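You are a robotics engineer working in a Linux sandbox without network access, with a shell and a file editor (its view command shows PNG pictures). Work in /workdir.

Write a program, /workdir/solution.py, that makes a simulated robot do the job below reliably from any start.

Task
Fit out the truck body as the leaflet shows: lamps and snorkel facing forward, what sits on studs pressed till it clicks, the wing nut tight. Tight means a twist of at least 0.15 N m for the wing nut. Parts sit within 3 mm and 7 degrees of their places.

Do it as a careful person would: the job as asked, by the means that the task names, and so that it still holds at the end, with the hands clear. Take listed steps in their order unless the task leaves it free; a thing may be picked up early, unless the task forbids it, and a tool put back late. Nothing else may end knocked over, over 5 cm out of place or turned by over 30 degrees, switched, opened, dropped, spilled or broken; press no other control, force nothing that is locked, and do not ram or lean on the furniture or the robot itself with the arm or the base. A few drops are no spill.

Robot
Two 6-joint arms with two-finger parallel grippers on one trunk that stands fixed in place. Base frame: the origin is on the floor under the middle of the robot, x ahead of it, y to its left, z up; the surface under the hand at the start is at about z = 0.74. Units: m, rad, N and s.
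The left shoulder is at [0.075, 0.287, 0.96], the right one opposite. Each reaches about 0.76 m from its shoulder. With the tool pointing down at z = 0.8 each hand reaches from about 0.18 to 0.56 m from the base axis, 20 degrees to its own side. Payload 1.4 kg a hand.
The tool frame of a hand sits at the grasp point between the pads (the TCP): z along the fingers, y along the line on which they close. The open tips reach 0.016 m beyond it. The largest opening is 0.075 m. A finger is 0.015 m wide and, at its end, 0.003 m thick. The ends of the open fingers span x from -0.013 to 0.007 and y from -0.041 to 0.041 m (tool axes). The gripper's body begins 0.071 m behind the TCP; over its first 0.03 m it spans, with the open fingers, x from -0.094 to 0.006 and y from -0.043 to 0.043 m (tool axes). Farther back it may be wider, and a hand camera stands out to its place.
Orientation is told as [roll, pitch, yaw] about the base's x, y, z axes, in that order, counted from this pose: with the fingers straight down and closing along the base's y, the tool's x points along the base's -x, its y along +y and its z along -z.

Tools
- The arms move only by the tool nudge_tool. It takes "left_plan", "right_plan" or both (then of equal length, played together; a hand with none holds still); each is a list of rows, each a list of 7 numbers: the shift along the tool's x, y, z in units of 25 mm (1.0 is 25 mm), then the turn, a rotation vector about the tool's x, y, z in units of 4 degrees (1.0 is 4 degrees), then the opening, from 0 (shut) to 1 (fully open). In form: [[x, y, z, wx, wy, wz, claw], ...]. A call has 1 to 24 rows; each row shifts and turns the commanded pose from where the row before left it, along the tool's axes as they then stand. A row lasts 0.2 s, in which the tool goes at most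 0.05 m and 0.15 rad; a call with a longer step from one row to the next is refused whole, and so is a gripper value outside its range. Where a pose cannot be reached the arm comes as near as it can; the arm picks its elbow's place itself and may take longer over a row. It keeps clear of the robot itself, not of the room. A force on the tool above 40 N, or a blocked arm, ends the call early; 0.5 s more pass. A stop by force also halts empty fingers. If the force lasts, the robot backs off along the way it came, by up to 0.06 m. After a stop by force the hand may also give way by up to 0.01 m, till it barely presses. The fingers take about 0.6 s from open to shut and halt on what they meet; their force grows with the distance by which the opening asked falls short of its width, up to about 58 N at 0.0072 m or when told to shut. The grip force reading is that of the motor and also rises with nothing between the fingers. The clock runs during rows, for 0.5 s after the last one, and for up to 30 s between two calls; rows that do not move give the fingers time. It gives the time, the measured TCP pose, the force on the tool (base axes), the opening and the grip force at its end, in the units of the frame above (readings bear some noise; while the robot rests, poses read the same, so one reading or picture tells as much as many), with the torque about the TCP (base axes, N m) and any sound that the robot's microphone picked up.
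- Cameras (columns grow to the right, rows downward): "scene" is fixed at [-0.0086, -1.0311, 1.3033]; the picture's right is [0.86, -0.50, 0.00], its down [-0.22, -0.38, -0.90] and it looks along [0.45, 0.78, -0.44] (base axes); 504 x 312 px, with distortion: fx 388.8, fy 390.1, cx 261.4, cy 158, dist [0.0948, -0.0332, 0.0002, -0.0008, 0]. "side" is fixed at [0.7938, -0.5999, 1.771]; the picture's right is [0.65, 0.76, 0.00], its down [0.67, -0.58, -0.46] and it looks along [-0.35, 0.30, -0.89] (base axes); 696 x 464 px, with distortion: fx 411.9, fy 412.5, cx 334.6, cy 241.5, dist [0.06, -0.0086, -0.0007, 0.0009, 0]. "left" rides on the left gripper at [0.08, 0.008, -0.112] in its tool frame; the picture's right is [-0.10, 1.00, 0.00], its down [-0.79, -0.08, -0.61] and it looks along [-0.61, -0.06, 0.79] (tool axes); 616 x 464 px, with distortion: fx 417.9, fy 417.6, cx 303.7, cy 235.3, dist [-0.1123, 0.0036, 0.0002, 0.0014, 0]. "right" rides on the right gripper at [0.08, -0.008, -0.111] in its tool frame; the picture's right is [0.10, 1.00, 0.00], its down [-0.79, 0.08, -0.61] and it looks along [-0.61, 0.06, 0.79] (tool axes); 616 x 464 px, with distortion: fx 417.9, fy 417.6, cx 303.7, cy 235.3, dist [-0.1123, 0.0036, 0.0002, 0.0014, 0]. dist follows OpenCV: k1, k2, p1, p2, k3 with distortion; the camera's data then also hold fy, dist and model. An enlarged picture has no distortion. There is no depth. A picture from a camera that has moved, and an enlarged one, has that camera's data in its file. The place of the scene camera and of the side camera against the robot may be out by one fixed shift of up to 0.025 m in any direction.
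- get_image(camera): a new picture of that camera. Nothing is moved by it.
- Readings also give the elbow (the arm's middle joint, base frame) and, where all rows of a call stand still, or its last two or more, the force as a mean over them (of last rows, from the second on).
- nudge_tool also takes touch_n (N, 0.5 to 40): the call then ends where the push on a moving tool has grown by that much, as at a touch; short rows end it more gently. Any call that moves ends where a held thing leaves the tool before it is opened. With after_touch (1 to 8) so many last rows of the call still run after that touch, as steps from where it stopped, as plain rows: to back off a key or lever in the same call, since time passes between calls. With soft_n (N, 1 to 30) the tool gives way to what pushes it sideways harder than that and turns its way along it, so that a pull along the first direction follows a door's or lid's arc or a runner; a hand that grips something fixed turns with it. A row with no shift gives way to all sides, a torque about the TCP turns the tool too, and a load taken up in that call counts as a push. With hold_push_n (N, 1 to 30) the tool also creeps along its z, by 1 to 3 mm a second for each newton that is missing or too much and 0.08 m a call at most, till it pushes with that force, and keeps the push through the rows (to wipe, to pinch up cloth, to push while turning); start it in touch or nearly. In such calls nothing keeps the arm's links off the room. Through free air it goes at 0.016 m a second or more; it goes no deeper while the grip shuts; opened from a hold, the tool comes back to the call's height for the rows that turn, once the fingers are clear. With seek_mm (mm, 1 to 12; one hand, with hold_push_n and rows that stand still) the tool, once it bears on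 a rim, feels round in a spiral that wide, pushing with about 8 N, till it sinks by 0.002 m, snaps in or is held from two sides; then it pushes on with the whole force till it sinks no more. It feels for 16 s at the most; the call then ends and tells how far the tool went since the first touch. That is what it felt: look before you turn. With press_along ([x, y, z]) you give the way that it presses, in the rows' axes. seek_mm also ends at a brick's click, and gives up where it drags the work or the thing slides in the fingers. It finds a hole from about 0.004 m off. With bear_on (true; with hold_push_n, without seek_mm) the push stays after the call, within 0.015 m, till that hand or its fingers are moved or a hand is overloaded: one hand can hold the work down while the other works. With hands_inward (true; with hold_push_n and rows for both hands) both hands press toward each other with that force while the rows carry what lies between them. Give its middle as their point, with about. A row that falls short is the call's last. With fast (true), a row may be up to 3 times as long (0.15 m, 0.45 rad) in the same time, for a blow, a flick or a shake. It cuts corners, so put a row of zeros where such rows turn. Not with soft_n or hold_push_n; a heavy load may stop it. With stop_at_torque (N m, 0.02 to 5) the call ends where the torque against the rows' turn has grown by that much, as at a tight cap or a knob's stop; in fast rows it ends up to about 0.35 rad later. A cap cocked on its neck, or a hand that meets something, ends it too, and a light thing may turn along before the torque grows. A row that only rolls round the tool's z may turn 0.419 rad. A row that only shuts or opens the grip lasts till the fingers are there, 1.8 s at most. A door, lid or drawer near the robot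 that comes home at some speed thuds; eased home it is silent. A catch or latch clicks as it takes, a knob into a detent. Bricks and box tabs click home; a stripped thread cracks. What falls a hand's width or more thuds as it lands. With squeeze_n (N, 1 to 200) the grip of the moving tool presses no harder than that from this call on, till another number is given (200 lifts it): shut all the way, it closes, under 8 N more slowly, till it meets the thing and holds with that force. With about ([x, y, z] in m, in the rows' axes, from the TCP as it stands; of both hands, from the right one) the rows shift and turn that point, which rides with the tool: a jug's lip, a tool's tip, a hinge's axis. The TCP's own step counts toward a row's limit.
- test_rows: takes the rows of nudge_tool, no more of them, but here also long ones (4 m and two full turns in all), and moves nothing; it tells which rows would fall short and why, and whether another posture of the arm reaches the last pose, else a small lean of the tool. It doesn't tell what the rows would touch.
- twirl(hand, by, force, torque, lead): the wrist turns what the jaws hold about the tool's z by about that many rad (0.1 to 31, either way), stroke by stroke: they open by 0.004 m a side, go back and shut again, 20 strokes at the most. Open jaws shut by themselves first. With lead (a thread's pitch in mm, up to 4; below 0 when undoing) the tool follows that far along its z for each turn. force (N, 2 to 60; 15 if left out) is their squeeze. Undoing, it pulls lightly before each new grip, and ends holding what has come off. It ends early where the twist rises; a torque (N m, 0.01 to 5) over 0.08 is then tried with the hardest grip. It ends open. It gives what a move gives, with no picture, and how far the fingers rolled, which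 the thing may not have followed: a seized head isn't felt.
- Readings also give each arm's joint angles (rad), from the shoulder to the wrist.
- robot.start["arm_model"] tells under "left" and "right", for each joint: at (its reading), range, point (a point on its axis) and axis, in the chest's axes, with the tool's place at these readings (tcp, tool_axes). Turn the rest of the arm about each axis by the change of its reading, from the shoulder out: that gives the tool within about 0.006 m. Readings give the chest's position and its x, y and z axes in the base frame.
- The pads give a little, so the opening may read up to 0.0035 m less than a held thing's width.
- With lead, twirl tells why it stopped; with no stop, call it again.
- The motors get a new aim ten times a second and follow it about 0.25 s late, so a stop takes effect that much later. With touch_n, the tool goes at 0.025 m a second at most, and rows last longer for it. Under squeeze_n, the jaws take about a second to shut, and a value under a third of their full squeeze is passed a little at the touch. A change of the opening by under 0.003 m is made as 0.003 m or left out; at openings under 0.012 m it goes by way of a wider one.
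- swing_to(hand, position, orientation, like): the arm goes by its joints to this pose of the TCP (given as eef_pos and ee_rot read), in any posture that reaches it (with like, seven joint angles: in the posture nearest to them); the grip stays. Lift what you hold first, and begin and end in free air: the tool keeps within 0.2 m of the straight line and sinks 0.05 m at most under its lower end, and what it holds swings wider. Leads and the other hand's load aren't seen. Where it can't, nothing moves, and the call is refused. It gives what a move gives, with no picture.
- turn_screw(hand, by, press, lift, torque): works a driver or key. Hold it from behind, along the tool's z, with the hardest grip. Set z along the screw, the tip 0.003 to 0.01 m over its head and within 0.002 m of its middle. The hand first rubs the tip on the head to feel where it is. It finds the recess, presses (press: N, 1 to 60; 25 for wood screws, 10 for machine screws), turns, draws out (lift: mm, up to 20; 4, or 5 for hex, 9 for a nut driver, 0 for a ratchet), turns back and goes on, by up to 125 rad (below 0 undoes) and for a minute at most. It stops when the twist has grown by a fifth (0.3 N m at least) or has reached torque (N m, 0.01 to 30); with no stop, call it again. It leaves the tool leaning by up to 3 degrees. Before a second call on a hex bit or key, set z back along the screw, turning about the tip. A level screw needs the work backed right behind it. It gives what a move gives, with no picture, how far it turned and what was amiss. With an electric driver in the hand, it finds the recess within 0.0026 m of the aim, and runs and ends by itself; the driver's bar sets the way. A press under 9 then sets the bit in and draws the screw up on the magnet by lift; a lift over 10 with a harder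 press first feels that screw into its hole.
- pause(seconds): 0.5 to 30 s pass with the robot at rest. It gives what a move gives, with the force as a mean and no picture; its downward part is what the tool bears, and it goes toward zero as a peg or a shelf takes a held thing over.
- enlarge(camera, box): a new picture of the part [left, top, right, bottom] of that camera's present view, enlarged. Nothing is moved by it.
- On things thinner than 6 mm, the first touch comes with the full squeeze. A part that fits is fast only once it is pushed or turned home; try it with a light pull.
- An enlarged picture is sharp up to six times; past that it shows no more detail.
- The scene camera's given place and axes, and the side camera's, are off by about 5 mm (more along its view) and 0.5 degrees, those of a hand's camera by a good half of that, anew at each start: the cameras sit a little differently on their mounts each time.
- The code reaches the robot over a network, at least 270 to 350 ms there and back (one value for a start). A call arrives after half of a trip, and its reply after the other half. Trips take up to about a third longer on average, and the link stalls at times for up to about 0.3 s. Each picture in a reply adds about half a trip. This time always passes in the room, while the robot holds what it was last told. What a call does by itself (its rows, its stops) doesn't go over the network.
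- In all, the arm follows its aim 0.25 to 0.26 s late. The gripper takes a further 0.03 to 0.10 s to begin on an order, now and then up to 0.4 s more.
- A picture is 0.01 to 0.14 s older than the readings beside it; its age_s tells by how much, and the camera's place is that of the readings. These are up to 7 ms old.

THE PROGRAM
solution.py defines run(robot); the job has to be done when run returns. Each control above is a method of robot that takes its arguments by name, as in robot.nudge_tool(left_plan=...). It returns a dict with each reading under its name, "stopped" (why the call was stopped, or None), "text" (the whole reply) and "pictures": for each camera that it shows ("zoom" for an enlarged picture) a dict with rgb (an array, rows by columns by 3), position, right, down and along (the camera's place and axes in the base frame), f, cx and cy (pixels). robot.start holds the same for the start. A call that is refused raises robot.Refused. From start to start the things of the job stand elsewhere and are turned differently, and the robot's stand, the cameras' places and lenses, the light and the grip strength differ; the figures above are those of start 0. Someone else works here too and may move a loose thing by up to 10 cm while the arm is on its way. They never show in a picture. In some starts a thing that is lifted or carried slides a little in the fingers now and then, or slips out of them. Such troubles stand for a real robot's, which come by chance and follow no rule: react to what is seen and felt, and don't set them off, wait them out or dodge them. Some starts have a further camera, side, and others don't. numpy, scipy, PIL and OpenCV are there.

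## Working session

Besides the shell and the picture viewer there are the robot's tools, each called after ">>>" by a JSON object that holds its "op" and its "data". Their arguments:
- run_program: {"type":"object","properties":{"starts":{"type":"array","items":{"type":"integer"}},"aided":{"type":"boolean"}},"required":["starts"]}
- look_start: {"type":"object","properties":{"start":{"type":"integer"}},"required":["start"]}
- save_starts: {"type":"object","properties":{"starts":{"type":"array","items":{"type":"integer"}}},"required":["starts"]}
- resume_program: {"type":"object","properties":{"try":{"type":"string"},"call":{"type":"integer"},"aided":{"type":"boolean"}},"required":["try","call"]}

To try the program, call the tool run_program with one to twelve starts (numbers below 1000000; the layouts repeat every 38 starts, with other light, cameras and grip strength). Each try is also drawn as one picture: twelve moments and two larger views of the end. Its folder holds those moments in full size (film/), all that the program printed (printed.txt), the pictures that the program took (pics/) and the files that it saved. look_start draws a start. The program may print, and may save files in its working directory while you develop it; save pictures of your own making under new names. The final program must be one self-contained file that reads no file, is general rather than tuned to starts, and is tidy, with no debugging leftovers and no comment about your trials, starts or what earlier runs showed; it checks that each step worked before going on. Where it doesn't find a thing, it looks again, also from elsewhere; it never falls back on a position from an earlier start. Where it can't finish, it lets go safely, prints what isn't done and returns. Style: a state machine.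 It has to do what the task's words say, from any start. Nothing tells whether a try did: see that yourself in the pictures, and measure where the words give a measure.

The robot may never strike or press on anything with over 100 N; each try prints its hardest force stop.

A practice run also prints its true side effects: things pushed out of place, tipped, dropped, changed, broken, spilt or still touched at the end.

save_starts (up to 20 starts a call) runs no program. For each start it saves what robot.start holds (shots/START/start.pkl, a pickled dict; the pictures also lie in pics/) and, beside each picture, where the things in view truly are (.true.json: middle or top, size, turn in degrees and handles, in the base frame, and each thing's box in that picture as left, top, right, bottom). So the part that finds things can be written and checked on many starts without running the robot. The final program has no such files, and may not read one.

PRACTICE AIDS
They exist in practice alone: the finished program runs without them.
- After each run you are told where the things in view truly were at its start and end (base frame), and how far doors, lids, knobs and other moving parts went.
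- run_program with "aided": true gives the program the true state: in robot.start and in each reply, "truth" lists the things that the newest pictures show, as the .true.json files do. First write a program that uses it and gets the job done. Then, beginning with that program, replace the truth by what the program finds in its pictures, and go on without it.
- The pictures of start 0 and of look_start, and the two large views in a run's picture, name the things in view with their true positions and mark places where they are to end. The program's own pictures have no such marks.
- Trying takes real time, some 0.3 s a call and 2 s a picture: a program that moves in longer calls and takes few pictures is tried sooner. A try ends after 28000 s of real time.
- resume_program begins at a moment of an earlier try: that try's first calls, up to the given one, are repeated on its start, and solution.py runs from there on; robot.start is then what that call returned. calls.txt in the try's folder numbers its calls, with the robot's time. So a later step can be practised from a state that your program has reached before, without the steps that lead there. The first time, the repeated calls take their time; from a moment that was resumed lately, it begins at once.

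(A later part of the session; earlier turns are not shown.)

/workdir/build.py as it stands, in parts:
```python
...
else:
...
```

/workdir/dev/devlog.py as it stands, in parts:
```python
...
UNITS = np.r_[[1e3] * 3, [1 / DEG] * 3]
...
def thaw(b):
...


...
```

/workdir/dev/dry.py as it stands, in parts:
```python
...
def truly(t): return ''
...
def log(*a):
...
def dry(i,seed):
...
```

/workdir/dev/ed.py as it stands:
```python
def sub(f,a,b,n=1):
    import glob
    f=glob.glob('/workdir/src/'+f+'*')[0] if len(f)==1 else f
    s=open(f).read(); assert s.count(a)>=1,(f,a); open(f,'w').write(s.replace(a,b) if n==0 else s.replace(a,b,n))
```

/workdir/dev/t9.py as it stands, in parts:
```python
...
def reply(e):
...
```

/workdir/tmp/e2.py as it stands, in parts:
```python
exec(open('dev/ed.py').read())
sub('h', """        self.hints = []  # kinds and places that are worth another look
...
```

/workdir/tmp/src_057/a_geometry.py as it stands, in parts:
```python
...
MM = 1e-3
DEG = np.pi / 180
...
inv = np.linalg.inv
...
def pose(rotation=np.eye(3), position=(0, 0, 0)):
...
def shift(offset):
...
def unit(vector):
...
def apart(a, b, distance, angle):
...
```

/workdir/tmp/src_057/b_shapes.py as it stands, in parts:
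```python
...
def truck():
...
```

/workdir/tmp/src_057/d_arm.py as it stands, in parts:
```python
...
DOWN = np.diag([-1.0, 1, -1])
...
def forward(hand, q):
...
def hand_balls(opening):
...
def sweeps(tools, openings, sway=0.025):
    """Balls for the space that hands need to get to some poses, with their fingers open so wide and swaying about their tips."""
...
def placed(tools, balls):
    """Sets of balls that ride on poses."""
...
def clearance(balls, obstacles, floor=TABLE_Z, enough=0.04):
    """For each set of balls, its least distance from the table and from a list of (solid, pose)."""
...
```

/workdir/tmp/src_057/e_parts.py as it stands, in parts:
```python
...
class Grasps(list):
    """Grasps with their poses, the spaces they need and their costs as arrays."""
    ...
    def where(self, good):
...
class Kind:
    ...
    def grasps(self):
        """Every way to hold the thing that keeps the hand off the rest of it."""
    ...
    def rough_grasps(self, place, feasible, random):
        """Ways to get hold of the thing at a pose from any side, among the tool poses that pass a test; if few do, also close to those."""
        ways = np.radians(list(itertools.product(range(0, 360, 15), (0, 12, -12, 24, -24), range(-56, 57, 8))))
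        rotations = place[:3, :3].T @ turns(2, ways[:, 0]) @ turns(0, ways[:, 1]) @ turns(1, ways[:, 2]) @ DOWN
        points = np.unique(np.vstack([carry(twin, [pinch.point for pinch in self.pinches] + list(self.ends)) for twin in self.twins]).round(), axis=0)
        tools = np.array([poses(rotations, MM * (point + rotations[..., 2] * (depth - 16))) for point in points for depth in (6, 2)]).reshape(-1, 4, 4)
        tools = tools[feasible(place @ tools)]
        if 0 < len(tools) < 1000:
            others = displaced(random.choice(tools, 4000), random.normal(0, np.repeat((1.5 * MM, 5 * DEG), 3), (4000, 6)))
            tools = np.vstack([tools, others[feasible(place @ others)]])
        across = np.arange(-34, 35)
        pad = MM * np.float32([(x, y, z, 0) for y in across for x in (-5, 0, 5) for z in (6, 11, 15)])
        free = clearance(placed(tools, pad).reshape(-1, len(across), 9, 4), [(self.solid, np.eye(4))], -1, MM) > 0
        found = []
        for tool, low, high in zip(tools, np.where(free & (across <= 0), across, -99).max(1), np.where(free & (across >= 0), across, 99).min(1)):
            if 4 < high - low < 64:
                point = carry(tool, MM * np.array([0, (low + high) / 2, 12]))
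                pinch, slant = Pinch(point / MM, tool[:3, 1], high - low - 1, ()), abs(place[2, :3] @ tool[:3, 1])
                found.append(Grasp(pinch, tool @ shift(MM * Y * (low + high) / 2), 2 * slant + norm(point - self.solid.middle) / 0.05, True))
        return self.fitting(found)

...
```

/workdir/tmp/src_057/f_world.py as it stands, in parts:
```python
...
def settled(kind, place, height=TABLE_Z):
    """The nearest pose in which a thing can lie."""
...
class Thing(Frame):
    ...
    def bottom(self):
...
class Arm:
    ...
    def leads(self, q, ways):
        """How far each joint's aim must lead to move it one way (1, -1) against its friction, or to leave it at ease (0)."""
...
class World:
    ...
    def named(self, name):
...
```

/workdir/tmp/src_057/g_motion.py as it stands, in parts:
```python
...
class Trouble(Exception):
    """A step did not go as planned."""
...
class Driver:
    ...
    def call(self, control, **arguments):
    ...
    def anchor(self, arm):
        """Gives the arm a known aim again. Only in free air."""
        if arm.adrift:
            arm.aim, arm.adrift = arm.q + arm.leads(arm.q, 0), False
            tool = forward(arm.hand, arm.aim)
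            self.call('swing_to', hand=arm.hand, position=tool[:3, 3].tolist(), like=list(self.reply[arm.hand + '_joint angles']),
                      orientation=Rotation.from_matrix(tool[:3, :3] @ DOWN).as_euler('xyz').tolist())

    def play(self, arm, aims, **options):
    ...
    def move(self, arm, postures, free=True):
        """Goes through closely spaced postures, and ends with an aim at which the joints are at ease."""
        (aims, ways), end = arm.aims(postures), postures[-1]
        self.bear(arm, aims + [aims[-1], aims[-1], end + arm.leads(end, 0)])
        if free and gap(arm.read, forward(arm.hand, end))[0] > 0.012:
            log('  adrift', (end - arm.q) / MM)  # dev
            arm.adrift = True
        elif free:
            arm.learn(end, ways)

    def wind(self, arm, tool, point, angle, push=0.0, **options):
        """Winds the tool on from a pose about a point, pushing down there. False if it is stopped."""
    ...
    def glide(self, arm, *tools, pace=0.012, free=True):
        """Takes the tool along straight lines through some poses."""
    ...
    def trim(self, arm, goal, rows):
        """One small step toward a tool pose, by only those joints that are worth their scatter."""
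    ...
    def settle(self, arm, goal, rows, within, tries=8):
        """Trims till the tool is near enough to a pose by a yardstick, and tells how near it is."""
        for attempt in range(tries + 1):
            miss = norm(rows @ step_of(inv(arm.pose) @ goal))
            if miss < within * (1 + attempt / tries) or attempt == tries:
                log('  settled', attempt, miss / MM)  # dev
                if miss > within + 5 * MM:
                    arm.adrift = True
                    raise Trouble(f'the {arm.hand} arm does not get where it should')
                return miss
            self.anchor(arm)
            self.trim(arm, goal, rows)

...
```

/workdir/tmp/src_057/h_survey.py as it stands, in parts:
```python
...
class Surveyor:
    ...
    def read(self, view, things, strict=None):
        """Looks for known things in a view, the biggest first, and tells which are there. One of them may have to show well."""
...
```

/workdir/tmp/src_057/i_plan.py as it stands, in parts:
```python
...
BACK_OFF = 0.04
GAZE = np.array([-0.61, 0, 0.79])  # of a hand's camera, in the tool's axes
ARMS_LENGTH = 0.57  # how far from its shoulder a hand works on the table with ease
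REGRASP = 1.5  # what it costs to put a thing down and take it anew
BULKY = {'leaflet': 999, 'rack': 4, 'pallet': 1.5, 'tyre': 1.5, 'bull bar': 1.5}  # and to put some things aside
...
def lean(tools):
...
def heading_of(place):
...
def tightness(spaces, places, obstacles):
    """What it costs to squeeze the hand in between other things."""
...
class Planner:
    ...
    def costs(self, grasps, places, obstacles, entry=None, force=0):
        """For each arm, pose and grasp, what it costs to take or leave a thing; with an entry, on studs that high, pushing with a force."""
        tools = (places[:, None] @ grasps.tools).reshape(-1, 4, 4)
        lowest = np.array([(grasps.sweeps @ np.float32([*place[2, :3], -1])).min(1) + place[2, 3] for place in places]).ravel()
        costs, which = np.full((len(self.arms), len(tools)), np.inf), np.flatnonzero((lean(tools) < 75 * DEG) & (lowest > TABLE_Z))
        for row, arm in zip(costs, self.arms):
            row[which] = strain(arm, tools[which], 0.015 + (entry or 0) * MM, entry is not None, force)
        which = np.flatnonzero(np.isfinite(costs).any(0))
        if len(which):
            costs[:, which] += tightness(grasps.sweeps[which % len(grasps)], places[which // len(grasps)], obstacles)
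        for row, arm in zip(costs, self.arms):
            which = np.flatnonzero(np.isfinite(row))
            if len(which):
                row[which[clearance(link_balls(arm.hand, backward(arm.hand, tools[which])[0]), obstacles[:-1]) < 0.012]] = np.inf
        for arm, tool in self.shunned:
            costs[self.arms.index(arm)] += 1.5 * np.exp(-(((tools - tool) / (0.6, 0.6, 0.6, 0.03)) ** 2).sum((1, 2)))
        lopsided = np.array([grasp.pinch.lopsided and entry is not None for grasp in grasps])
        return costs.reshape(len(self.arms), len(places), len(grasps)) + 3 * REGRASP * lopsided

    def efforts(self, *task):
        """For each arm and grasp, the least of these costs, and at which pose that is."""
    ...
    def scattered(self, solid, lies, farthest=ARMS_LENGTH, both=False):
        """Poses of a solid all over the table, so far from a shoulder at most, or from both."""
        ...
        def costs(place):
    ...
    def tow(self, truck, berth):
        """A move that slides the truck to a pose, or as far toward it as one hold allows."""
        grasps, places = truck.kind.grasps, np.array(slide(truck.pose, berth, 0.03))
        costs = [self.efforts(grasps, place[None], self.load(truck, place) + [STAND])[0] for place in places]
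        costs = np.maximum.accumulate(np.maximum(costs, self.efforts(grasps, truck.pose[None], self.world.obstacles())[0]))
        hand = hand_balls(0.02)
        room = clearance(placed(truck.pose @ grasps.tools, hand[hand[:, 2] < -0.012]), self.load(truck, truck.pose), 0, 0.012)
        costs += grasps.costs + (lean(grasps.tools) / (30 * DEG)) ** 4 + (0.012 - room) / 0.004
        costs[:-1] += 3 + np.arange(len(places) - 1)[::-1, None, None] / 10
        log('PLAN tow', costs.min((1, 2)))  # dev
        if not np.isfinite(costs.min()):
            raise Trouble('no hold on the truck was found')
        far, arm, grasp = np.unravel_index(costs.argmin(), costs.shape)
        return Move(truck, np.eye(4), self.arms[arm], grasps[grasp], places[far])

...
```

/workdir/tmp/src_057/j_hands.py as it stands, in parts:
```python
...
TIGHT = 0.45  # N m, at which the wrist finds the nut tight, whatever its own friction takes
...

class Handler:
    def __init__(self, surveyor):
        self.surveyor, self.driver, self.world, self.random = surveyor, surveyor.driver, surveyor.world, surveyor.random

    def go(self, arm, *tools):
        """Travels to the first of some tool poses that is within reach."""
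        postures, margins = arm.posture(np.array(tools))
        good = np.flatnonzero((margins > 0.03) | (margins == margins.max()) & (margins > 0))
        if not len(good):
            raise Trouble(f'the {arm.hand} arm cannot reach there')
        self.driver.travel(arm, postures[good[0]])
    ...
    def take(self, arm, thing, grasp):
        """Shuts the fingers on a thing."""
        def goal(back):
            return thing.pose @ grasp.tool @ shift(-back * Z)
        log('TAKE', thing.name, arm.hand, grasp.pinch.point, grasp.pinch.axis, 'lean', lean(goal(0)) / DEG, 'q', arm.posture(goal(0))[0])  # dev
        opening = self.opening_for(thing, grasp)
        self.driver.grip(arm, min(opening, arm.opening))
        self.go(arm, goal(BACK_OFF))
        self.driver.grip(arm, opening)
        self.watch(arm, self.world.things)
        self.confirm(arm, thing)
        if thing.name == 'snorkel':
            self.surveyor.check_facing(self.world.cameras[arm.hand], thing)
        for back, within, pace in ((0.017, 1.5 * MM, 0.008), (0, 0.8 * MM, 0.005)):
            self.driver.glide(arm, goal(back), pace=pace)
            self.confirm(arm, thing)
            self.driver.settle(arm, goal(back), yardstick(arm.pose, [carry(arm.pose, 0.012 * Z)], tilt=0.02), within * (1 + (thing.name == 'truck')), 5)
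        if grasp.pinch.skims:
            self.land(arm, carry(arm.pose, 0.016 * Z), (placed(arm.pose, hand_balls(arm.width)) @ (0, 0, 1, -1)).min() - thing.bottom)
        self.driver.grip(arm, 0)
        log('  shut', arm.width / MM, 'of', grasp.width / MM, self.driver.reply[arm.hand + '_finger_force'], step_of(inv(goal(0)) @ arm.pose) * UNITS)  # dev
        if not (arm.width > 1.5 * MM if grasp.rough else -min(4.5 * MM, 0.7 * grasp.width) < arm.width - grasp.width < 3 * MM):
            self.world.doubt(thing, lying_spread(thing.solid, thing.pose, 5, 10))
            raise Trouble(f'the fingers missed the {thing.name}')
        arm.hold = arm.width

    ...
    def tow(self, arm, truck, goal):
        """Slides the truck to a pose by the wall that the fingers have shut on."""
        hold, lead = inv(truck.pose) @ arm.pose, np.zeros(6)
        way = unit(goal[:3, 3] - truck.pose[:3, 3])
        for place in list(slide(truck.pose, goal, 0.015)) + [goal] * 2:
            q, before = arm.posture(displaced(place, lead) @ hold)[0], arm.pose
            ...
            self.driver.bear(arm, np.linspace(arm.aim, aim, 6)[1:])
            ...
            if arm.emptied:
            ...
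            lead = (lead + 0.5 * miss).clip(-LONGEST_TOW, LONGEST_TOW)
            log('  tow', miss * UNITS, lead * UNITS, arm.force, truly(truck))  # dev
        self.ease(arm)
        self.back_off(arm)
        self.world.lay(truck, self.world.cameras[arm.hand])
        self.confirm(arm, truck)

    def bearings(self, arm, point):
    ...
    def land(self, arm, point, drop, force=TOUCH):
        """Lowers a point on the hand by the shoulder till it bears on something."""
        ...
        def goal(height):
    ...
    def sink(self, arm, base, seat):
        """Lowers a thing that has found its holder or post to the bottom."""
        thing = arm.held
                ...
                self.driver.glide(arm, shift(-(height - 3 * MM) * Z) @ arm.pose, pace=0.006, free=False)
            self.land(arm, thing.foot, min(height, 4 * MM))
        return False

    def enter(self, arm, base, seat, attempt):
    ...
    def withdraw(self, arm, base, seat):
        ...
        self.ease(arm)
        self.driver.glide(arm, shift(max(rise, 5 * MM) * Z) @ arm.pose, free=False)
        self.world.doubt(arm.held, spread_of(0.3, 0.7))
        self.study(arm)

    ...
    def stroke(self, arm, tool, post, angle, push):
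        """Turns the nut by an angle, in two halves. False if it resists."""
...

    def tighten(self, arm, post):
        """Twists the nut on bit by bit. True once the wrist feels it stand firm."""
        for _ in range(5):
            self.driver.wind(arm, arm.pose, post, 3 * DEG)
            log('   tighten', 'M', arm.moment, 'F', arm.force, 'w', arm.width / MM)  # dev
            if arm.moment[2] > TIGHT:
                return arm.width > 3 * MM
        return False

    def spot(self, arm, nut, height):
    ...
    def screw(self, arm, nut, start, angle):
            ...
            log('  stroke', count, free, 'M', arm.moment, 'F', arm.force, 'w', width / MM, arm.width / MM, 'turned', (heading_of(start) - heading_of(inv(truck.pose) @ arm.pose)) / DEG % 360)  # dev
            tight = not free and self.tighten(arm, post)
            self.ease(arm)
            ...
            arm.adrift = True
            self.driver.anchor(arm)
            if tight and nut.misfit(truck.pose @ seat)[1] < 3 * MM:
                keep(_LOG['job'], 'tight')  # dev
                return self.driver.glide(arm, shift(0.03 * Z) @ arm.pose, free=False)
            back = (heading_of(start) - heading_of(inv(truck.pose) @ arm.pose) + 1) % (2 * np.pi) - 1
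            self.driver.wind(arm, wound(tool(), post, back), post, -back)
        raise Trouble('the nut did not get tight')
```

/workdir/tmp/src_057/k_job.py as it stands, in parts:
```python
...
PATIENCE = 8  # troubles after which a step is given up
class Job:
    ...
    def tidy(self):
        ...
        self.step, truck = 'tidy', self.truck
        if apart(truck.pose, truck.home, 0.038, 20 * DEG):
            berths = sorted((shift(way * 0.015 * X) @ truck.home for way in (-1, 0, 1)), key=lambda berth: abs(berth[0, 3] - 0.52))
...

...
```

```bash
cd /workdir && export OMP_NUM_THREADS=1 && cat > tmp/e1.py <<'E'
exec(open('dev/ed.py').read())
sub('g','''        if arm.adrift:
            arm.aim, arm.adrift = arm.q + arm.leads(arm.q, 0), False
            tool = forward(arm.hand, arm.aim)
            self.call('swing_to', hand=arm.hand, position=tool[:3, 3].tolist(), like=list(self.reply[arm.hand + '_joint angles']),
                      orientation=Rotation.from_matrix(tool[:3, :3] @ DOWN).as_euler('xyz').tolist())
''','''        arm.aim, arm.adrift = arm.q + arm.leads(arm.q, 0), False
        tool = forward(arm.hand, arm.aim)
        self.call('swing_to', hand=arm.hand, position=tool[:3, 3].tolist(), like=list(self.reply[arm.hand + '_joint angles']),
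                  orientation=Rotation.from_matrix(tool[:3, :3] @ DOWN).as_euler('xyz').tolist())
''')
sub('g','"""Gives the arm a known aim again. Only in free air."""','"""Gives the arm a known aim again, since the scatter of its rows adds up. Only in free air."""')
sub('g','''            self.anchor(arm)
            self.trim(arm, goal, rows)''','''            if arm.adrift:
                self.anchor(arm)
            self.trim(arm, goal, rows)''')
sub('j','''            arm.adrift = True
            self.driver.anchor(arm)
''','''            self.driver.anchor(arm)
''')
sub('j','''        self.driver.glide(arm, shift(max(rise, 5 * MM) * Z) @ arm.pose, free=False)
''','''        self.driver.glide(arm, shift(max(rise, 5 * MM) * Z) @ arm.pose, free=False)
        self.driver.anchor(arm)
''')
sub('j','self.go(arm, goal(BACK_OFF))','self.go(arm, goal(BACK_OFF), goal(0.03), goal(0.022))')
# sink
sub('j','''            self.land(arm, thing.foot, min(height, 4 * MM))
        return False
''','''            self.land(arm, thing.foot, min(height, 4 * MM))
        return height < 9 * MM
''')
sub('j','"""Lowers a thing that has found its holder or post to the bottom."""','"""Lowers a thing that has found its holder or post. False if it stays too high to be let go."""')
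# tow
sub('j','''            log('  tow', miss * UNITS, lead * UNITS, arm.force, truly(truck))  # dev
''','''            log('  tow', miss * UNITS, lead * UNITS, arm.force, truly(truck))  # dev
            if apart(truck.pose, place, 0.035, 12 * DEG):
                raise Trouble('the truck does not follow the hand')
            if not apart(truck.pose, goal, 0.004, 1.5 * DEG):
                break
''')
sub('i','''        costs += grasps.costs + (lean(grasps.tools) / (30 * DEG)) ** 4 + (0.012 - room) / 0.004
''','''        levers = np.cross(grasps.tools[:, :3, 3], unit((inv(truck.pose) @ berth)[:3, 3]))[:, 2]
        costs += grasps.costs + (lean(grasps.tools) / (30 * DEG)) ** 4 + (0.012 - room) / 0.004 + (levers / 0.15) ** 4
''')
sub('k','''        if apart(truck.pose, truck.home, 0.038, 20 * DEG):''','''        if apart(truck.pose, truck.home, 0.038, 20 * DEG) and self.failures[self.step] < PATIENCE:''')
# wedge check
sub('e','''        free = clearance(placed(tools, pad).reshape(-1, len(across), 9, 4), [(self.solid, np.eye(4))], -1, MM) > 0
        found = []
        for tool, low, high in zip(tools, np.where(free & (across <= 0), across, -99).max(1), np.where(free & (across >= 0), across, 99).min(1)):
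            if 4 < high - low < 64:
''','''        inside = clearance(placed(tools, pad).reshape(-1, len(across), 3, 3, 4), [(self.solid, np.eye(4))], -1, MM) <= 0
        free, found = ~inside.any(2), []
        lows, highs = np.where(free & (across <= 0), across, -99).max(1), np.where(free & (across >= 0), across, 99).min(1)
        for tool, low, high, widths in zip(tools, lows, highs, inside.sum(1)):
            if 4 < high - low < 64 and widths[1] > widths.max() - 4:  # a wedge would be squeezed out
''')
# sight line
sub('i','''GAZE = np.array([-0.61, 0, 0.79])  # of a hand's camera, in the tool's axes
''','''GAZE = np.array([-0.61, 0, 0.79])  # of a hand's camera, in the tool's axes
SIGHT = MM * np.linspace((60, 0, -81, 0), (12, 0, -8, 0), 9)  # and its line to what the fingers hold
''')
sub('i','''            costs[:, which] += tightness(grasps.sweeps[which % len(grasps)], places[which // len(grasps)], obstacles)
''','''            costs[:, which] += tightness(grasps.sweeps[which % len(grasps)], places[which // len(grasps)], obstacles)
            costs[:, which] += (entry is None) * (clearance(placed(tools[which], SIGHT), obstacles, 0, 0.005) < 0.004)
''')
# nut
sub('j','''    def tighten(self, arm, post):
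        """Twists the nut on bit by bit. True once the wrist feels it stand firm."""
        for _ in range(5):
            self.driver.wind(arm, arm.pose, post, 3 * DEG)
            log('   tighten', 'M', arm.moment, 'F', arm.force, 'w', arm.width / MM)  # dev
            if arm.moment[2] > TIGHT:
                return arm.width > 3 * MM
        return False
''','''    def tighten(self, arm, tool, post, angle):
        """Twists the nut on bit by bit to just past the end of a stroke. True once the wrist feels it stand firm."""
        for _ in range(40):
            self.driver.wind(arm, arm.pose, post, (4 if abs(arm.moment[2]) > 0.4 * TIGHT else 6) * DEG)
            log('   tighten', 'M', arm.moment, 'F', arm.force, 'w', arm.width / MM, winding(tool, arm.pose) / DEG)  # dev
            if arm.moment[2] > TIGHT or arm.width < 3 * MM or winding(tool, arm.pose) > angle + 10 * DEG:
                break
        return arm.moment[2] > TIGHT and arm.width > 3 * MM
''')
sub('j','self.tighten(arm, post)','self.tighten(arm, tool(), post, angle)')
sub('j','''            back = (heading_of(start) - heading_of(inv(truck.pose) @ arm.pose) + 1) % (2 * np.pi) - 1
''','''            back = winding(tool(), arm.pose)
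''')
sub('j','''

class Handler:''','''

def winding(start, tool):
    """How far a tool has been wound on clockwise from a pose."""
    return (heading_of(start) - heading_of(tool) + 1) % (2 * np.pi) - 1


class Handler:''')
E
python tmp/e1.py && python build.py && grep -n "def apart" -A4 src/*.py; (FAILS=6 python dev/dry.py 5 11 2 > tmp/d1.txt 2>&1 &) ; FAILS=6 python dev/dry.py 5 13 19; sleep 5; cat tmp/d1.txt
```

```text
3328 lines
src/a_geometry.py:93:def apart(a, b, distance, angle):
src/a_geometry.py-94-    return (np.array(gap(a, b)) > (distance, angle)).any()
src/a_geometry.py-95-
src/a_geometry.py-96-
src/a_geometry.py-97-# ---------------------------------------------------------------- convex solids (corner points in mm)
13 OK  17 83s t2723 puts 21  snorkel 99 [ 0.44 -0.14]->[ 0.42 -0.24] rescue:snorkel tow*2 rescue:board lax11 stroke180/6
19 OK  17 106s t2976 puts 23  snorkel 99 [ 0.41 -0.05]->[0.4  0.12] rescue:board rescue:case*2 tow*3 [0.4  0.12]->[ 0.4  -0.24] rescue:snorkel rescue:extinguisher stroke180/6
11 BAD 17 127s t2649 puts 19  board 99 [ 0.54 -0.14]->[ 0.42 -0.2 ] tow*3 rescue:board*5 {choose: no free place for the board was found}*4 [ 0.42 -0.2 ]->[ 0.44 -0.24] lax11 stroke180/6
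```

```bash
cd /workdir && cat src/h_survey.py
```

```text
# ---------------------------------------------------------------- finding things

# paints by which things are noticed: the kinds that show each, how high it lies (mm), and its least and most area (mm2)
SIGNS = {
    'orange': (('board',), 19, 700, 4500), 'green': (('case',), 20, 500, 4500), 'blue': (('water can',), 25, 160, 2600),
    'teal': (('cooler',), 15, 80, 2600), 'yellow': (('lamp',), 14, 55, 420), 'brass': (('nut',), 7, 40, 750),
    'red': (('fuel can', 'winch', 'extinguisher'), 20, 40, 2600), 'white': (('tyre', 'cooler'), 33, 550, 2600),
    'black': (('rack', 'tyre', 'snorkel'), 12, 320, 30000), 'steel': (('bull bar',), 20, 800, 16000),
    'wood': (('pallet',), 8, 2000, 7000),
}
FAINT = ('board', 'bull bar', 'extinguisher', 'rack')  # their edges never match a picture very well
WORKSPACE = np.array([(0.14, -0.85), (0.86, 0.75)])
NEEDED = collections.Counter([name for name, _, _ in JOB] + ['truck', 'pallet'])
CELLS = np.mgrid[0.18:0.8:0.05, -0.75:0.6:0.05, TABLE_Z + 0.01:1:1].reshape(3, -1).T
PALLET_Z = TABLE_Z + 12 * MM
FINGERS_BAND = 0.27  # how far down a hand camera's rays may point before the hand crowds its picture


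def coverage(view, scene, index):
    """How much the pixels that a shape of a scene would cover speak for it: their mean, and their area."""
    shape, place = scene[index]
    corners = view.pixels(carry(place, shape.corners))
    low, high = corners.min(0).clip(0, view.size - 1), corners.max(0).clip(0, view.size - 1)
    pixels = low + (high - low) * (np.indices((36, 36)).reshape(2, -1).T + 0.5) / 36
    _, which, _, paint, _ = cast(scene, view.rays(pixels))
    own = which == index
    if not own.any():
        return 0.0, 0.0
    tones = tone(view.colours(pixels[own]))
    odds = (likeness(tones, paint[own]) + 0.03) / np.maximum(likeness(tones, 0), 0.1)
    return np.log(odds).mean(), own.mean() * (high - low).prod() * (carry(place, shape.middle)[2] / view.focus[0]) ** 2


def rate(view, scene, index, spread):
    """Fits a shape of a scene to a view: how much speaks for it in all, the match, and how much its paints do."""
    match = Match(view, scene, index, spread, search(view, scene, index, spread)[0])
    likely, area = coverage(view, [*scene[:index], (scene[index][0], match.place), *scene[index + 1:]], index)
    return likely * area + 0.01 * (match.quality - 0.35) * match.length, match, likely


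def closeness(points, spots, reach):
    return np.exp(-0.5 * (cdist(points[:, :2], np.reshape(spots, (-1, 3))[:, :2]) / reach) ** 2).sum(1)


def glints(view):
    """Where sharp streaks without colour lie, as polished tubes make them, filled in."""
    streaks = cv2.GaussianBlur(sum(view.sharpness), (0, 0), 2) > 1.0
    return cv2.dilate(streaks.astype(np.uint8), np.ones((7, 7), np.uint8)) > 0


class Surveyor:
    """Takes pictures and brings the world up to date with them."""

    def __init__(self, driver):
        self.driver, self.world, self.random = driver, driver.world, driver.random
        self.hints, self.hinted = [], []  # kinds and places that are worth another look, and those that have had one

    def read(self, view, things, strict=None):
        """Looks for known things in a view, the biggest first, and tells which are there. One of them may have to show well."""
        eye = inv(view.camera.pose @ view.offset)
        sizes = {}
        for thing in things:
            middle = carry(eye, thing.middle)
            size = thing.solid.radius / max(middle[2], 0.02)
            if middle[2] > -thing.solid.radius and view.holds(view.pixels(middle), -1.5 * size * view.focus[0]):
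                sizes[thing] = size
        return {thing: self.world.see(view, thing, 0.58 if thing is strict else 0.45) for thing in sorted(sizes, key=sizes.get, reverse=True)}

    def look(self, camera, things, around=None, radius=0.0, strict=None):
        view = self.driver.picture(camera, around, radius)
        if view is None:
            return {}
        if camera.parent is not None and around is None:
            self.world.see_fingers(view)
        if camera.parent is not None and (around is None or radius > 0.06):
            self.world.see_grid(view)
        seen = self.read(view, things, strict)
        snap(self.world, view, things)  # dev
        return seen

    def has_shifted(self, truck, suspect):
        """Has the fixed cameras confirm the truck's pose. If they do not, or if it is suspect anyway, they find it anew."""
        def shown():
            views = [self.driver.picture(camera, truck.middle, truck.solid.radius) for camera in self.world.cameras.values() if camera.parent is None]
            [snap(self.world, view, [truck]) for view in views]  # dev
            return any([view and self.world.see(view, truck, 0.35) for view in views])
        if not suspect and shown():
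            return False
        self.world.doubt(truck, lying_spread(truck.solid, truck.pose, 20, 5, 0.01))
        if not shown():
            raise Astray(truck)
        return True

    def check_facing(self, camera, thing):
        """Weighs what a camera shows of which way round a thing is that looks much the same from behind."""
        view, index = self.driver.picture(camera, thing.middle, 1.5 * thing.solid.radius), self.world.things.index(thing)
        if view is not None:
            scene, spread = self.world.scene(camera.pose @ view.offset), self.world.spread_between(camera, thing) + spread_of(1, 3)
            ahead, about = (rate(view, [*scene[:index], (thing.solid, scene[index][1] @ turn), *scene[index + 1:]], index, spread)[0] for turn in spins(2))
            thing.faith += (ahead - about) / max(ahead, about, 500 * MM ** 2)
            log('   faces', thing.name, ahead * 1e3, about * 1e3, thing.faith, truly(thing))  # dev
        if thing.faith < -0.04:
            thing.faith = -thing.faith
            self.world.relabel(thing, spins(2)[1])
            raise Trouble(f'the {thing.name} faces the other way')

    def taken(self, view):
        """The pixels of a view that the hands, the robot's stand and known things account for; a missing board may lie on the pallet."""
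        eye = view.camera.pose @ view.offset
        scene = self.world.scene(eye)
        if view.taken[0] != len(scene):
            coarse = np.stack(np.meshgrid(np.arange(1.5, view.size[0], 4), np.arange(1.5, view.size[1], 4)), -1)
            _, which, _, paint, _ = cast(scene, view.rays(coarse.reshape(-1, 2)))
            hits = ((which >= 0) & ((paint != PAINT_INDEX['wood']) | ('board' not in self.missing()))).reshape(coarse.shape[:2]).astype(np.uint8)
            if view.camera.parent is not None:
                hits[view.rays(coarse)[..., 1] > FINGERS_BAND] = 1
            view.taken = len(scene), cv2.dilate(cv2.resize(hits, tuple(view.size), interpolation=cv2.INTER_NEAREST), np.ones((9, 9), np.uint8))
        return view.taken[1]

    def spots(self, view, paint, height, least, most):
        """Places where a paint shows and nothing known accounts for it."""
        eye = view.camera.pose @ view.offset
        mask = glints(view) if paint == 'steel' else view.like(PAINT_INDEX[paint]) > np.maximum(0.25, view.like(0))
        mask = mask.astype(np.uint8)
        if paint != 'steel':
            mask = cv2.morphologyEx(mask, cv2.MORPH_OPEN, np.ones((3, 3), np.uint8))
        mask &= 1 - self.taken(view)
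        _, _, sizes, centres = cv2.connectedComponentsWithStats(cv2.morphologyEx(mask, cv2.MORPH_CLOSE, np.ones((5, 5), np.uint8)))
        level = inv(eye) @ shift(Z * (TABLE_Z + height * MM))
        rays = view.rays(centres[1:])
        points = on_plane(level, rays) + Z * (TABLE_Z + height * MM)
        areas = sizes[1:, 4] * rays[:, 2] ** 3 * (norm(points - eye[:3, 3], axis=1) / view.focus[0] / MM) ** 2
        good = (areas > least) & (areas < most) & (points[:, :2] > WORKSPACE[0]).all(1) & (points[:, :2] < WORKSPACE[1]).all(1)
        return points[good][np.argsort(-areas[good])]

    def identify(self, view, names, spot, height=TABLE_Z):
        """The likeliest of some kinds near a spot, with its pose; None if the likeness is too poor to be sure."""
        eye = view.camera.pose @ view.offset
        keep_case('identify', self.world, view, names=names, spot=spot, height=height)  # dev
        scene, trials, best = self.world.scene(eye) + [None], [], None
        blur = self.world.spread_between(None, view.camera)
        for name in names:
            kind = KINDS[name]
            step = (15 if kind.solid.radius > 0.04 else 22.5) * DEG
            fallen = any(thing.name == name for thing in self.world.lost) and name != 'truck'
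            for rest, yaw in [(rest, yaw) for rest in (kind.lies if fallen else kind.rests)
                              for yaw in np.arange(0, 2 * np.pi / (kind.folds if abs(rest[2, 2]) > 0.9 else 1) - 1e-6, step)]:
                middle = carry(resting(kind.solid, rest, spot, height), kind.solid.middle)
                along_ray = spot + (spot - eye[:3, 3]) * (middle[2] - spot[2]) / (spot[2] - eye[2, 3])
                place = resting(kind.solid, rot_z(yaw) @ rest, along_ray, height)
                scene[-1] = (kind.solid, inv(eye) @ place)
                spread = lying_spread(kind.solid, place, 3 + (0.3 if name == 'bull bar' else 0.17) * kind.solid.radius / MM, 8, kind.wobble)
                guess, score = search(view, scene, len(scene) - 1, spread, effort=0.4)
                trials.append((score, name, guess))
        trials.sort(key=lambda trial: -trial[0])
        for name in names:
            kind = KINDS[name]
            for _, _, guess in [trial for trial in trials if trial[1] == name][:6]:
                scene[-1] = (kind.solid, guess)
                change = adjoint(inv(view.offset @ guess))
                spread = lying_spread(kind.solid, eye @ guess, 4, 6, kind.wobble) + change @ blur @ change.T
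                worth, match, likely = rate(view, scene, len(scene) - 1, spread)
                if match.length > 1.5 * kind.solid.radius and (best is None or worth > best[0]):
                    best = worth, name, eye @ match.place, match.quality, likely
        if best is None:
            return None
        _, name, place, quality, likely = best
        solid = KINDS[name].solid
        points = carry(inv(eye) @ place, solid.balls[:, :3])
        shown = (view.holds(view.pixels(points)) & (cast(scene[:-1], unit(points))[0] > norm(points, axis=1))).mean()
        room = clearance(placed(place, solid.balls), [(thing.solid, thing.pose) for thing in self.world.things] + [STAND], 0)
        log('  identify', view.camera.name, names, spot, name, 'q', quality, 'l', likely, 'shown', shown, 'room', room / MM, carry(place, solid.middle))  # dev
        _LOG['identify'] = name, place, quality, likely, shown, room  # dev
        if name == 'truck':
            return (name, place) if likely > 0 and quality > 0.42 and shown > 0.3 else None
        if likely > 0 and room > -0.003 and quality > 0.58:
            middle = carry(place, solid.middle)
            trusted = name in FAINT or any(name == hint and norm(middle - there) < 0.012 for hint, there in self.hinted)
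            least = max(0.58 + 0.05 * (room < 0.008) + 0.4 * max(0.75 - shown, 0), 0 if trusted else 0.66)
            if shown > {'rack': 0.7, 'snorkel': 0.9}.get(name, 0.5) and quality > least:
                return name, place
            self.hints.append((name, middle))

    def enter(self, view, name, place, height=TABLE_Z):
        """Adds a thing that a view shows to the world."""
        thing = self.world.admit(name, place)
        thing.faith = 0
        self.world.lay(thing, view.camera, height, 10 if name in ('truck', 'leaflet') else 3)
        if name != 'leaflet':
            self.world.see(view, thing, 0.3)
        return thing

    def find_truck(self, view):
        for spot in self.spots(view, 'tan', 85, 12000, 200000)[:2]:
            found = self.identify(view, ('truck',), spot)
            if found:
                return self.enter(view, *found)

    def find_leaflet(self, view):
        """The leaflet stands behind the truck; it is known by its dense print on white."""
        light = view.tones[..., 0]
        busy = cv2.blur(np.abs(light - cv2.blur(light, (3, 3))), (7, 7)) > 0.012
        paper = cv2.dilate(((light > PAINT_TONES[0, 0] + 0.1) & (np.abs(view.tones[..., 1:]).max(-1) < 0.05)).astype(np.uint8), np.ones((7, 7)))
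        printed = (busy * paper).astype(np.float32)
        across, up = np.mgrid[-1.2:1.21:0.1, -0.14:1.15:0.08].reshape(2, -1)
        points, inside = MM * np.c_[149 * up, 212 * across, 260 * up], (np.abs(across) < 1.01) & (up > 0) & (up < 1)
        eye, random = view.camera.pose @ view.offset, np.random.default_rng(0)
        open_to_view = 1 - self.taken(view).astype(np.float32)
        trials, scale = np.c_[self.world.named('truck')[0].middle[None, :2] + (0.22, 0), 0], np.array([0.08, 0.12, 0.12])
        for _ in range(7):
            trials = (trials[:, None] + scale * random.normal(size=(len(trials), 1500 // len(trials), 3))).reshape(-1, 3)
            places = poses(turns(2, trials[:, 2]), np.c_[trials[:, :2], np.full(len(trials), TABLE_Z)])
            pixels = view.pixels(placed(inv(eye) @ places, np.c_[points, 0 * up])[..., :3]).astype(np.float32)
            votes = cv2.remap((printed - 0.45) * open_to_view, pixels, None, cv2.INTER_NEAREST)
            scores = votes @ np.where(inside, 1, -0.6) / inside.sum() - 0.1 * trials[:, 2] ** 2
            trials, scale = trials[np.argsort(-scores)[:15]], 0.6 * scale
        log('  leaflet', trials[0], scores.max())  # dev
        if scores.max() > 0.15:
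            self.enter(view, 'leaflet', places[scores.argmax()])

    def missing(self):
        return [name for name, count in NEEDED.items() if len(self.world.named(name)) < count]

    def discover(self, view):
        """Looks closely at each spot in a view that may be a missing thing."""
        if 'truck' in self.missing() and not self.find_truck(view):
            return
        fallen = [thing.name for thing in self.world.lost if thing.name in ('lamp', 'winch')]
        for paint, (names, *limits) in [*SIGNS.items(), ('black', (fallen, 10, 150, 1200))]:
            tried = []
            while set(names) & set(self.missing()) and len(tried) < 5:
                spots = [spot for spot in self.spots(view, paint, *limits) if all(norm(spot - old) > 0.012 for old in tried)]
                if not spots:
                    break
                tried.append(spots[0])
                wanted = [name for name in names if name in self.missing()]
                close = self.driver.picture(view.camera, spots[0], 0.015 + 1.3 * max(KINDS[name].solid.radius for name in wanted))
                on_pallet = paint == 'orange' and all(norm(pallet.middle - spots[0]) < 0.045 for pallet in self.world.named('pallet'))
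                height = PALLET_Z if on_pallet else TABLE_Z
                found = self.identify(close, names, spots[0], height)
                if found and found[0] in wanted:
                    self.enter(close, *found, height)
                snap(self.world, close)  # dev
        boards = self.world.named('board')
        if 'pallet' in self.missing() and len(boards) == 2:
            self.enter(view, 'pallet', pose(boards[0].pose[:3, :3], np.r_[(boards[0].middle + boards[1].middle)[:2] / 2, TABLE_Z]))

    def sights(self, arm, postures, points):
        """For each posture, how well the hand's camera would show each of some points, 0 to 1."""
        camera = self.world.cameras[arm.hand]
        eyes = arm.tool(postures) @ camera.local
        local = (points - eyes[:, None, :3, 3]) @ eyes[:, :3, :3]
        pixels, distance = camera.pixels(local), norm(local, axis=-1)
        shown = (local[..., 2] > 0.05) & ((pixels > 45) & (pixels < camera.size - 45)).all(-1) & (unit(local)[..., 1] < FINGERS_BAND - 0.05)
        hand = [(PALM, inv(camera.local))] + [(shape, inv(camera.local) @ shift(side * Y * (arm.width / 2 - 0.004))) for shape, side in zip(FINGERS, SIDES)]
        shown[shown] = (cast(hand, unit(local[shown]))[1] < 0) & (cast(hand, unit(local[shown]) + 0.07 * Y)[1] < 0)
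        rows, columns = np.nonzero(shown)
        rising = unit(eyes[rows, :3, 3] - points[columns])
        ray = points[columns, None] + rising[:, None] * np.arange(0.012, 0.25, 0.025)[:, None]
        big = [(thing.solid, thing.pose) for thing in self.world.things if thing.name in ('truck', 'leaflet')] + self.world.obstacles()[-1:]
        shown[rows, columns] = (clearance(np.concatenate([ray, 0 * ray[..., :1]], -1), big, 0, 0.005) > 0.004) & (rising[:, 2] > 0.5)
        return shown * np.clip(0.45 / distance, 0, 1)

    def vantage(self, arm, points, weights):
        """A posture high over the table from which the hand's camera shows the most of some points, and how well it does."""
        swivel, out, height, lean, roll = self.random.uniform((-1.3, 0.12, 0.96, -0.6, -2), (1.3, 0.55, 1.12, 0.5, 2), (400, 5)).T
        spots = SHOULDERS[arm.hand] * (1, 1, 0) + np.c_[out * np.cos(swivel), out * np.sin(swivel), height]
        postures, margins = arm.posture(poses(turns(2, swivel) @ turns(1, lean) @ DOWN @ turns(2, roll), spots))
        postures = postures[(margins > 0.08) & (np.abs(spots[:, 1]) < 0.7) & (spots[:, 1] * SHOULDERS[arm.hand][1] > -0.02)]
        postures = postures[self.driver.room(arm, postures, hand_balls(OPEN), self.world.obstacles(arm), False) > 0.039]
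        sights = self.sights(arm, postures, points)
        best = (sights @ weights / (3 + norm(postures - arm.q, axis=1))).argmax()
        return postures[best], sights[best]

    def scan(self, points, weights, most):
        """Takes the hands' cameras round to show some points till nothing is missing."""
        for _ in range(most):
            weights = weights + 4 * closeness(points, [spot for name, spot in self.hints if name in self.missing()], 0.04).clip(None, 1)
            self.hinted, self.hints = self.hinted + self.hints, []
            if not self.missing() or weights.max() < 0.1:
                return
            options = [(arm, *self.vantage(arm, points, weights)) for arm in self.world.arms.values() if arm.held is None]
            arm, posture, sight = max(options, key=lambda option: option[2] @ weights)
            log('scan', arm.hand, posture, sight @ weights, weights.sum(), self.missing())  # dev
            weights = weights * (1 - 0.85 * sight)
            try:
                self.driver.travel(arm, posture)
            except Trouble as trouble:
                log('  trouble', trouble)  # dev
                continue
            self.take_in(self.driver.picture(self.world.cameras[arm.hand]))
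            if 'truck' in self.missing() or not self.world.named('leaflet'):
                self.overview()

    def take_in(self, view):
        self.world.see_fingers(view)
        self.world.see_grid(view)
        self.read(view, self.world.things)
        self.discover(view)
        snap(self.world, view)  # dev

    def overview(self):
        """Looks for the truck and the leaflet with the fixed cameras."""
        for camera in self.world.cameras.values():
            if camera.parent is None:
                view = self.driver.picture(camera)
                if self.world.named('truck'):
                    self.world.see(view, self.world.named('truck')[0])
                if (self.world.named('truck') or self.find_truck(view)) and not self.world.named('leaflet'):
                    self.find_leaflet(view)
                snap(self.world, view)  # dev

    def search(self):
        """Looks for what is missing, first of all round the places where things were lost."""
        if 'truck' in self.missing():
            self.overview()
        self.scan(CELLS, 0.15 + 3 * closeness(CELLS, [thing.middle for thing in self.world.lost], 0.08), 12)

    def survey(self):
        self.overview()
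        for hand in HANDS:
            self.take_in(self.driver.picture(self.world.cameras[hand]))
        self.scan(CELLS, np.exp(-0.5 * (((CELLS[:, :2] - (0.3, -0.1)) / (0.27, 0.5)) ** 2).sum(1)), 24)
```

```bash
cd /workdir && export OMP_NUM_THREADS=1 && cat tmp/d1.txt; grep -E "PLAN|TAKE|PUT|BERTH|TROUBLE" tmp/dry11_5.txt | grep -A22 "TAKE board" | head -60 | cut -c1-170
```

```text
11 BAD 17 127s t2649 puts 19  board 99 [ 0.54 -0.14]->[ 0.42 -0.2 ] tow*3 rescue:board*5 {choose: no free place for the board was found}*4 [ 0.42 -0.2 ]->[ 0.44 -0.24] lax11 stroke180/6
2 OK  17 74s t2563 puts 19  fuel can 99 [ 0.41 -0.04]->[0.4  0.24] tow*2 rescue:board lax11 rescue:fuel can stroke180/6
1017.5 TAKE board left (0, 0, 5) [0 1 0] lean 0.00 q [-1.05 0.79 1.58 0.77 1.62 0.42]
1058.5 PUT board [0.27 0.11 0.74] lean 0.00
1089.2 PLAN board direct 1.97 best 1.97 further 0.00 take 0.48 final 0.84 1
1089.2 TAKE board right (0, 0, 5) [0 1 0] lean 0.00 q [1.10 1.17 0.88 1.10 1.49 0.07]
1160.9 PLAN board direct inf best inf further 0.00 take inf final 0.47 121
1160.9 PLAN rescue board 3.18 inf
1160.9 TROUBLE choose no free place for the board was found
1160.9 BERTH [0.42 -0.20] [0.42 -0.20] []
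1160.9 PLAN board direct inf best inf further 0.00 take inf final 0.47 121
1160.9 PLAN rescue board 3.18 inf
1160.9 TROUBLE choose no free place for the board was found
1160.9 BERTH [0.42 -0.20] [0.42 -0.20] []
1160.9 PLAN board direct inf best inf further 0.00 take inf final 0.47 121
1160.9 PLAN rescue board 3.18 inf
1160.9 TROUBLE choose no free place for the board was found
1160.9 BERTH [0.42 -0.20] [0.42 -0.20] []
1160.9 PLAN board direct inf best inf further 0.00 take inf final 0.47 121
1160.9 PLAN rescue board 3.18 inf
1160.9 TROUBLE choose no free place for the board was found
1160.9 BERTH [0.42 -0.20] [0.44 -0.24] []
1160.9 PLAN tow [3.67 0.67]
1160.9 TAKE truck right (-105, -92.4, 80) [0 1 0] lean 7.50 q [0.82 0.53 1.81 0.89 1.59 -0.81]
1203.9 BERTH [0.44 -0.24] [0.44 -0.24] []
1203.9 PLAN board direct inf best inf further 0.00 take inf final 0.48 121
1203.9 PLAN rescue board 2.20 6.19
1203.9 TAKE board left [-25.67 0.82 6.70] [-0.78 -0.63 0] lean 32.00 q [-0.70 0.67 2.12 0.41 2.18 -1.48]
1240.9 PUT board [0.27 0.19 0.74] lean 32.00
1269.4 PLAN board direct inf best 4.20 further 2.88 take 0.48 final 0.48 211
1269.4 TAKE board left (0, 0, 5) [0 1 0] lean 0.00 q [-0.52 0.42 2.32 0.42 1.62 0.50]
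1305.8 PUT board [0.35 0.04 0.74] lean 0.00
1345.6 PLAN board direct 1.31 best 1.31 further 0.00 take 0.52 final 0.48 1
1345.6 TAKE board right (0, 0, 5) [0 1 0] lean 0.00 q [0.82 1.02 1.18 0.94 1.49 0.70]
1416.9 PLAN case direct 1.79 best 1.79 further 0.00 take 0.40 final 0.17 1
1416.9 TAKE case right (0, 0, 21) [0 1 0] lean 15.00 q [-0.16 0.34 2.51 0.43 1.71 -0.95]
1481.1 PLAN snorkel direct inf best 8.50 further 7.40 take 0.08 final 0.04 211
1481.1 TAKE snorkel right (0, 0, 22) [1 0 0] lean 25.50 q [-1.08 0.64 1.92 0.16 1.69 0.45]
1517.5 PUT snorkel [0.45 -0.65 0.75] lean 25.50
1544.8 PLAN snorkel direct inf best 3.93 further 1.77 take 0.15 final 0.04 211
1544.8 TAKE snorkel right (0, 0, 22) [1 0 0] lean 48.00 q [-0.68 0.71 2.06 -0.49 1.60 0.09]
1579.6 PUT snorkel [0.34 -0.64 0.74] lean 45.00
1612.3 PLAN snorkel direct 0.18 best 0.18 further 0.00 take 0.10 final 0.04 1
1612.3 TAKE snorkel right (0, 0, 22) [0.00 1 0] lean 7.50 q [-0.87 0.85 1.44 0.70 1.48 -0.05]
1673.5 PLAN winch direct inf best 7.31 further 6.35 take 0.18 final 0.16 211
1673.5 TAKE winch right (0, 0, 18) [0 1 0] lean 25.50 q [-0.83 0.90 1.41 0.49 1.81 0.76]
1715.1 PUT winch [0.44 0.11 0.75] lean 25.50
1750.6 PLAN winch direct inf best 3.35 further 1.86 take 0.08 final 0.16 211
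1750.6 TAKE winch left (0, 0, 18) [0 1 0] lean 48.00 q [-0.67 0.59 2.22 -0.26 1.00 -0.70]
1798.7 PUT winch [0.41 0.07 0.74] lean 36.00
1826.8 PLAN winch direct 0.47 best 0.47 further 0.00 take 0.07 final 0.16 1
1826.8 TAKE winch right (0, 0, 18) [0 1 0] lean 15.00 q [0.82 1.03 1.11 0.75 1.43 -0.26]
1901.3 PLAN bull bar direct inf best 8.22 further 7.17 take 0.03 final 0.22 211
1901.3 TAKE bull bar right (0, 0, 40.5) [0 0 1] lean 6.00 q [-0.78 0.70 1.79 0.66 1.38 -0.23]
1936.1 PUT bull bar [0.44 -0.62 0.75] lean 6.00
1963.4 PLAN bull bar direct inf best 5.66 further 2.38 take 0.08 final 0.22 211
```

```bash
cd /workdir && export OMP_NUM_THREADS=1 && cat > tmp/t25.py <<'E'
src=open('/workdir/dev/dry.py').read().split("if __name__")[0]
exec(src)
np.set_printoptions(precision=2,suppress=True,linewidth=200)
job=thaw(open('/workdir/tmp/tr_11_5.z','rb').read())
job=job[0] if isinstance(job,tuple) else job
self=job.planner;W=job.world
thing=[b for b in W.named('board') if b.parent is None][0]
grasps, obstacles = Grasps(self.rough_grasps(thing) + thing.kind.grasps), self.world.obstacles(thing)
taking = self.efforts(grasps, thing.pose[None], obstacles)[0] + grasps.costs
print(len(grasps),np.isfinite(taking).sum(1))
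best = taking.min(0).argsort()[:24]
for k in best:
    if np.isfinite(taking[:,k].min()):
        g=grasps[k];t=thing.pose@g.tool
        print(taking[:,k],g.pinch.point,g.pinch.axis,g.pinch.width,'lean',round(lean(t)/DEG),'low',round(((placed(t,hand_balls(.03))@(0,0,1,-1)).min()-thing.bottom)/MM,1))
grasps=Grasps([grasps[k] for k in best])
tries = self.scattered(thing.solid, [settled(thing.kind, thing.pose)[:3, :3]], ARMS_LENGTH + 0.03)
fr=self.free(thing.kind, tries, obstacles, 600);print(len(fr))
n=0
for place,narrow in fr:
    c=taking[:, best]+self.efforts(grasps, shift(8 * MM * Z) @ place[None], obstacles)[0]
    if np.isfinite(c.min()): n+=1;print(place[:2,3],c.min(),self.efforts(thing.kind.grasps, place @ thing.kind.twins, obstacles)[0].min())
    if n>5:break
E
python tmp/t25.py
```

```text
1476 [2 0]
[3.18  inf] [42.22  0.37  5.87] [ 0.1   0.91 -0.41] 28 lean 33 low -6.9
[3.44  inf] [41.97  0.34  5.75] [ 0.1   0.91 -0.41] 28 lean 39 low -7.4
600
```

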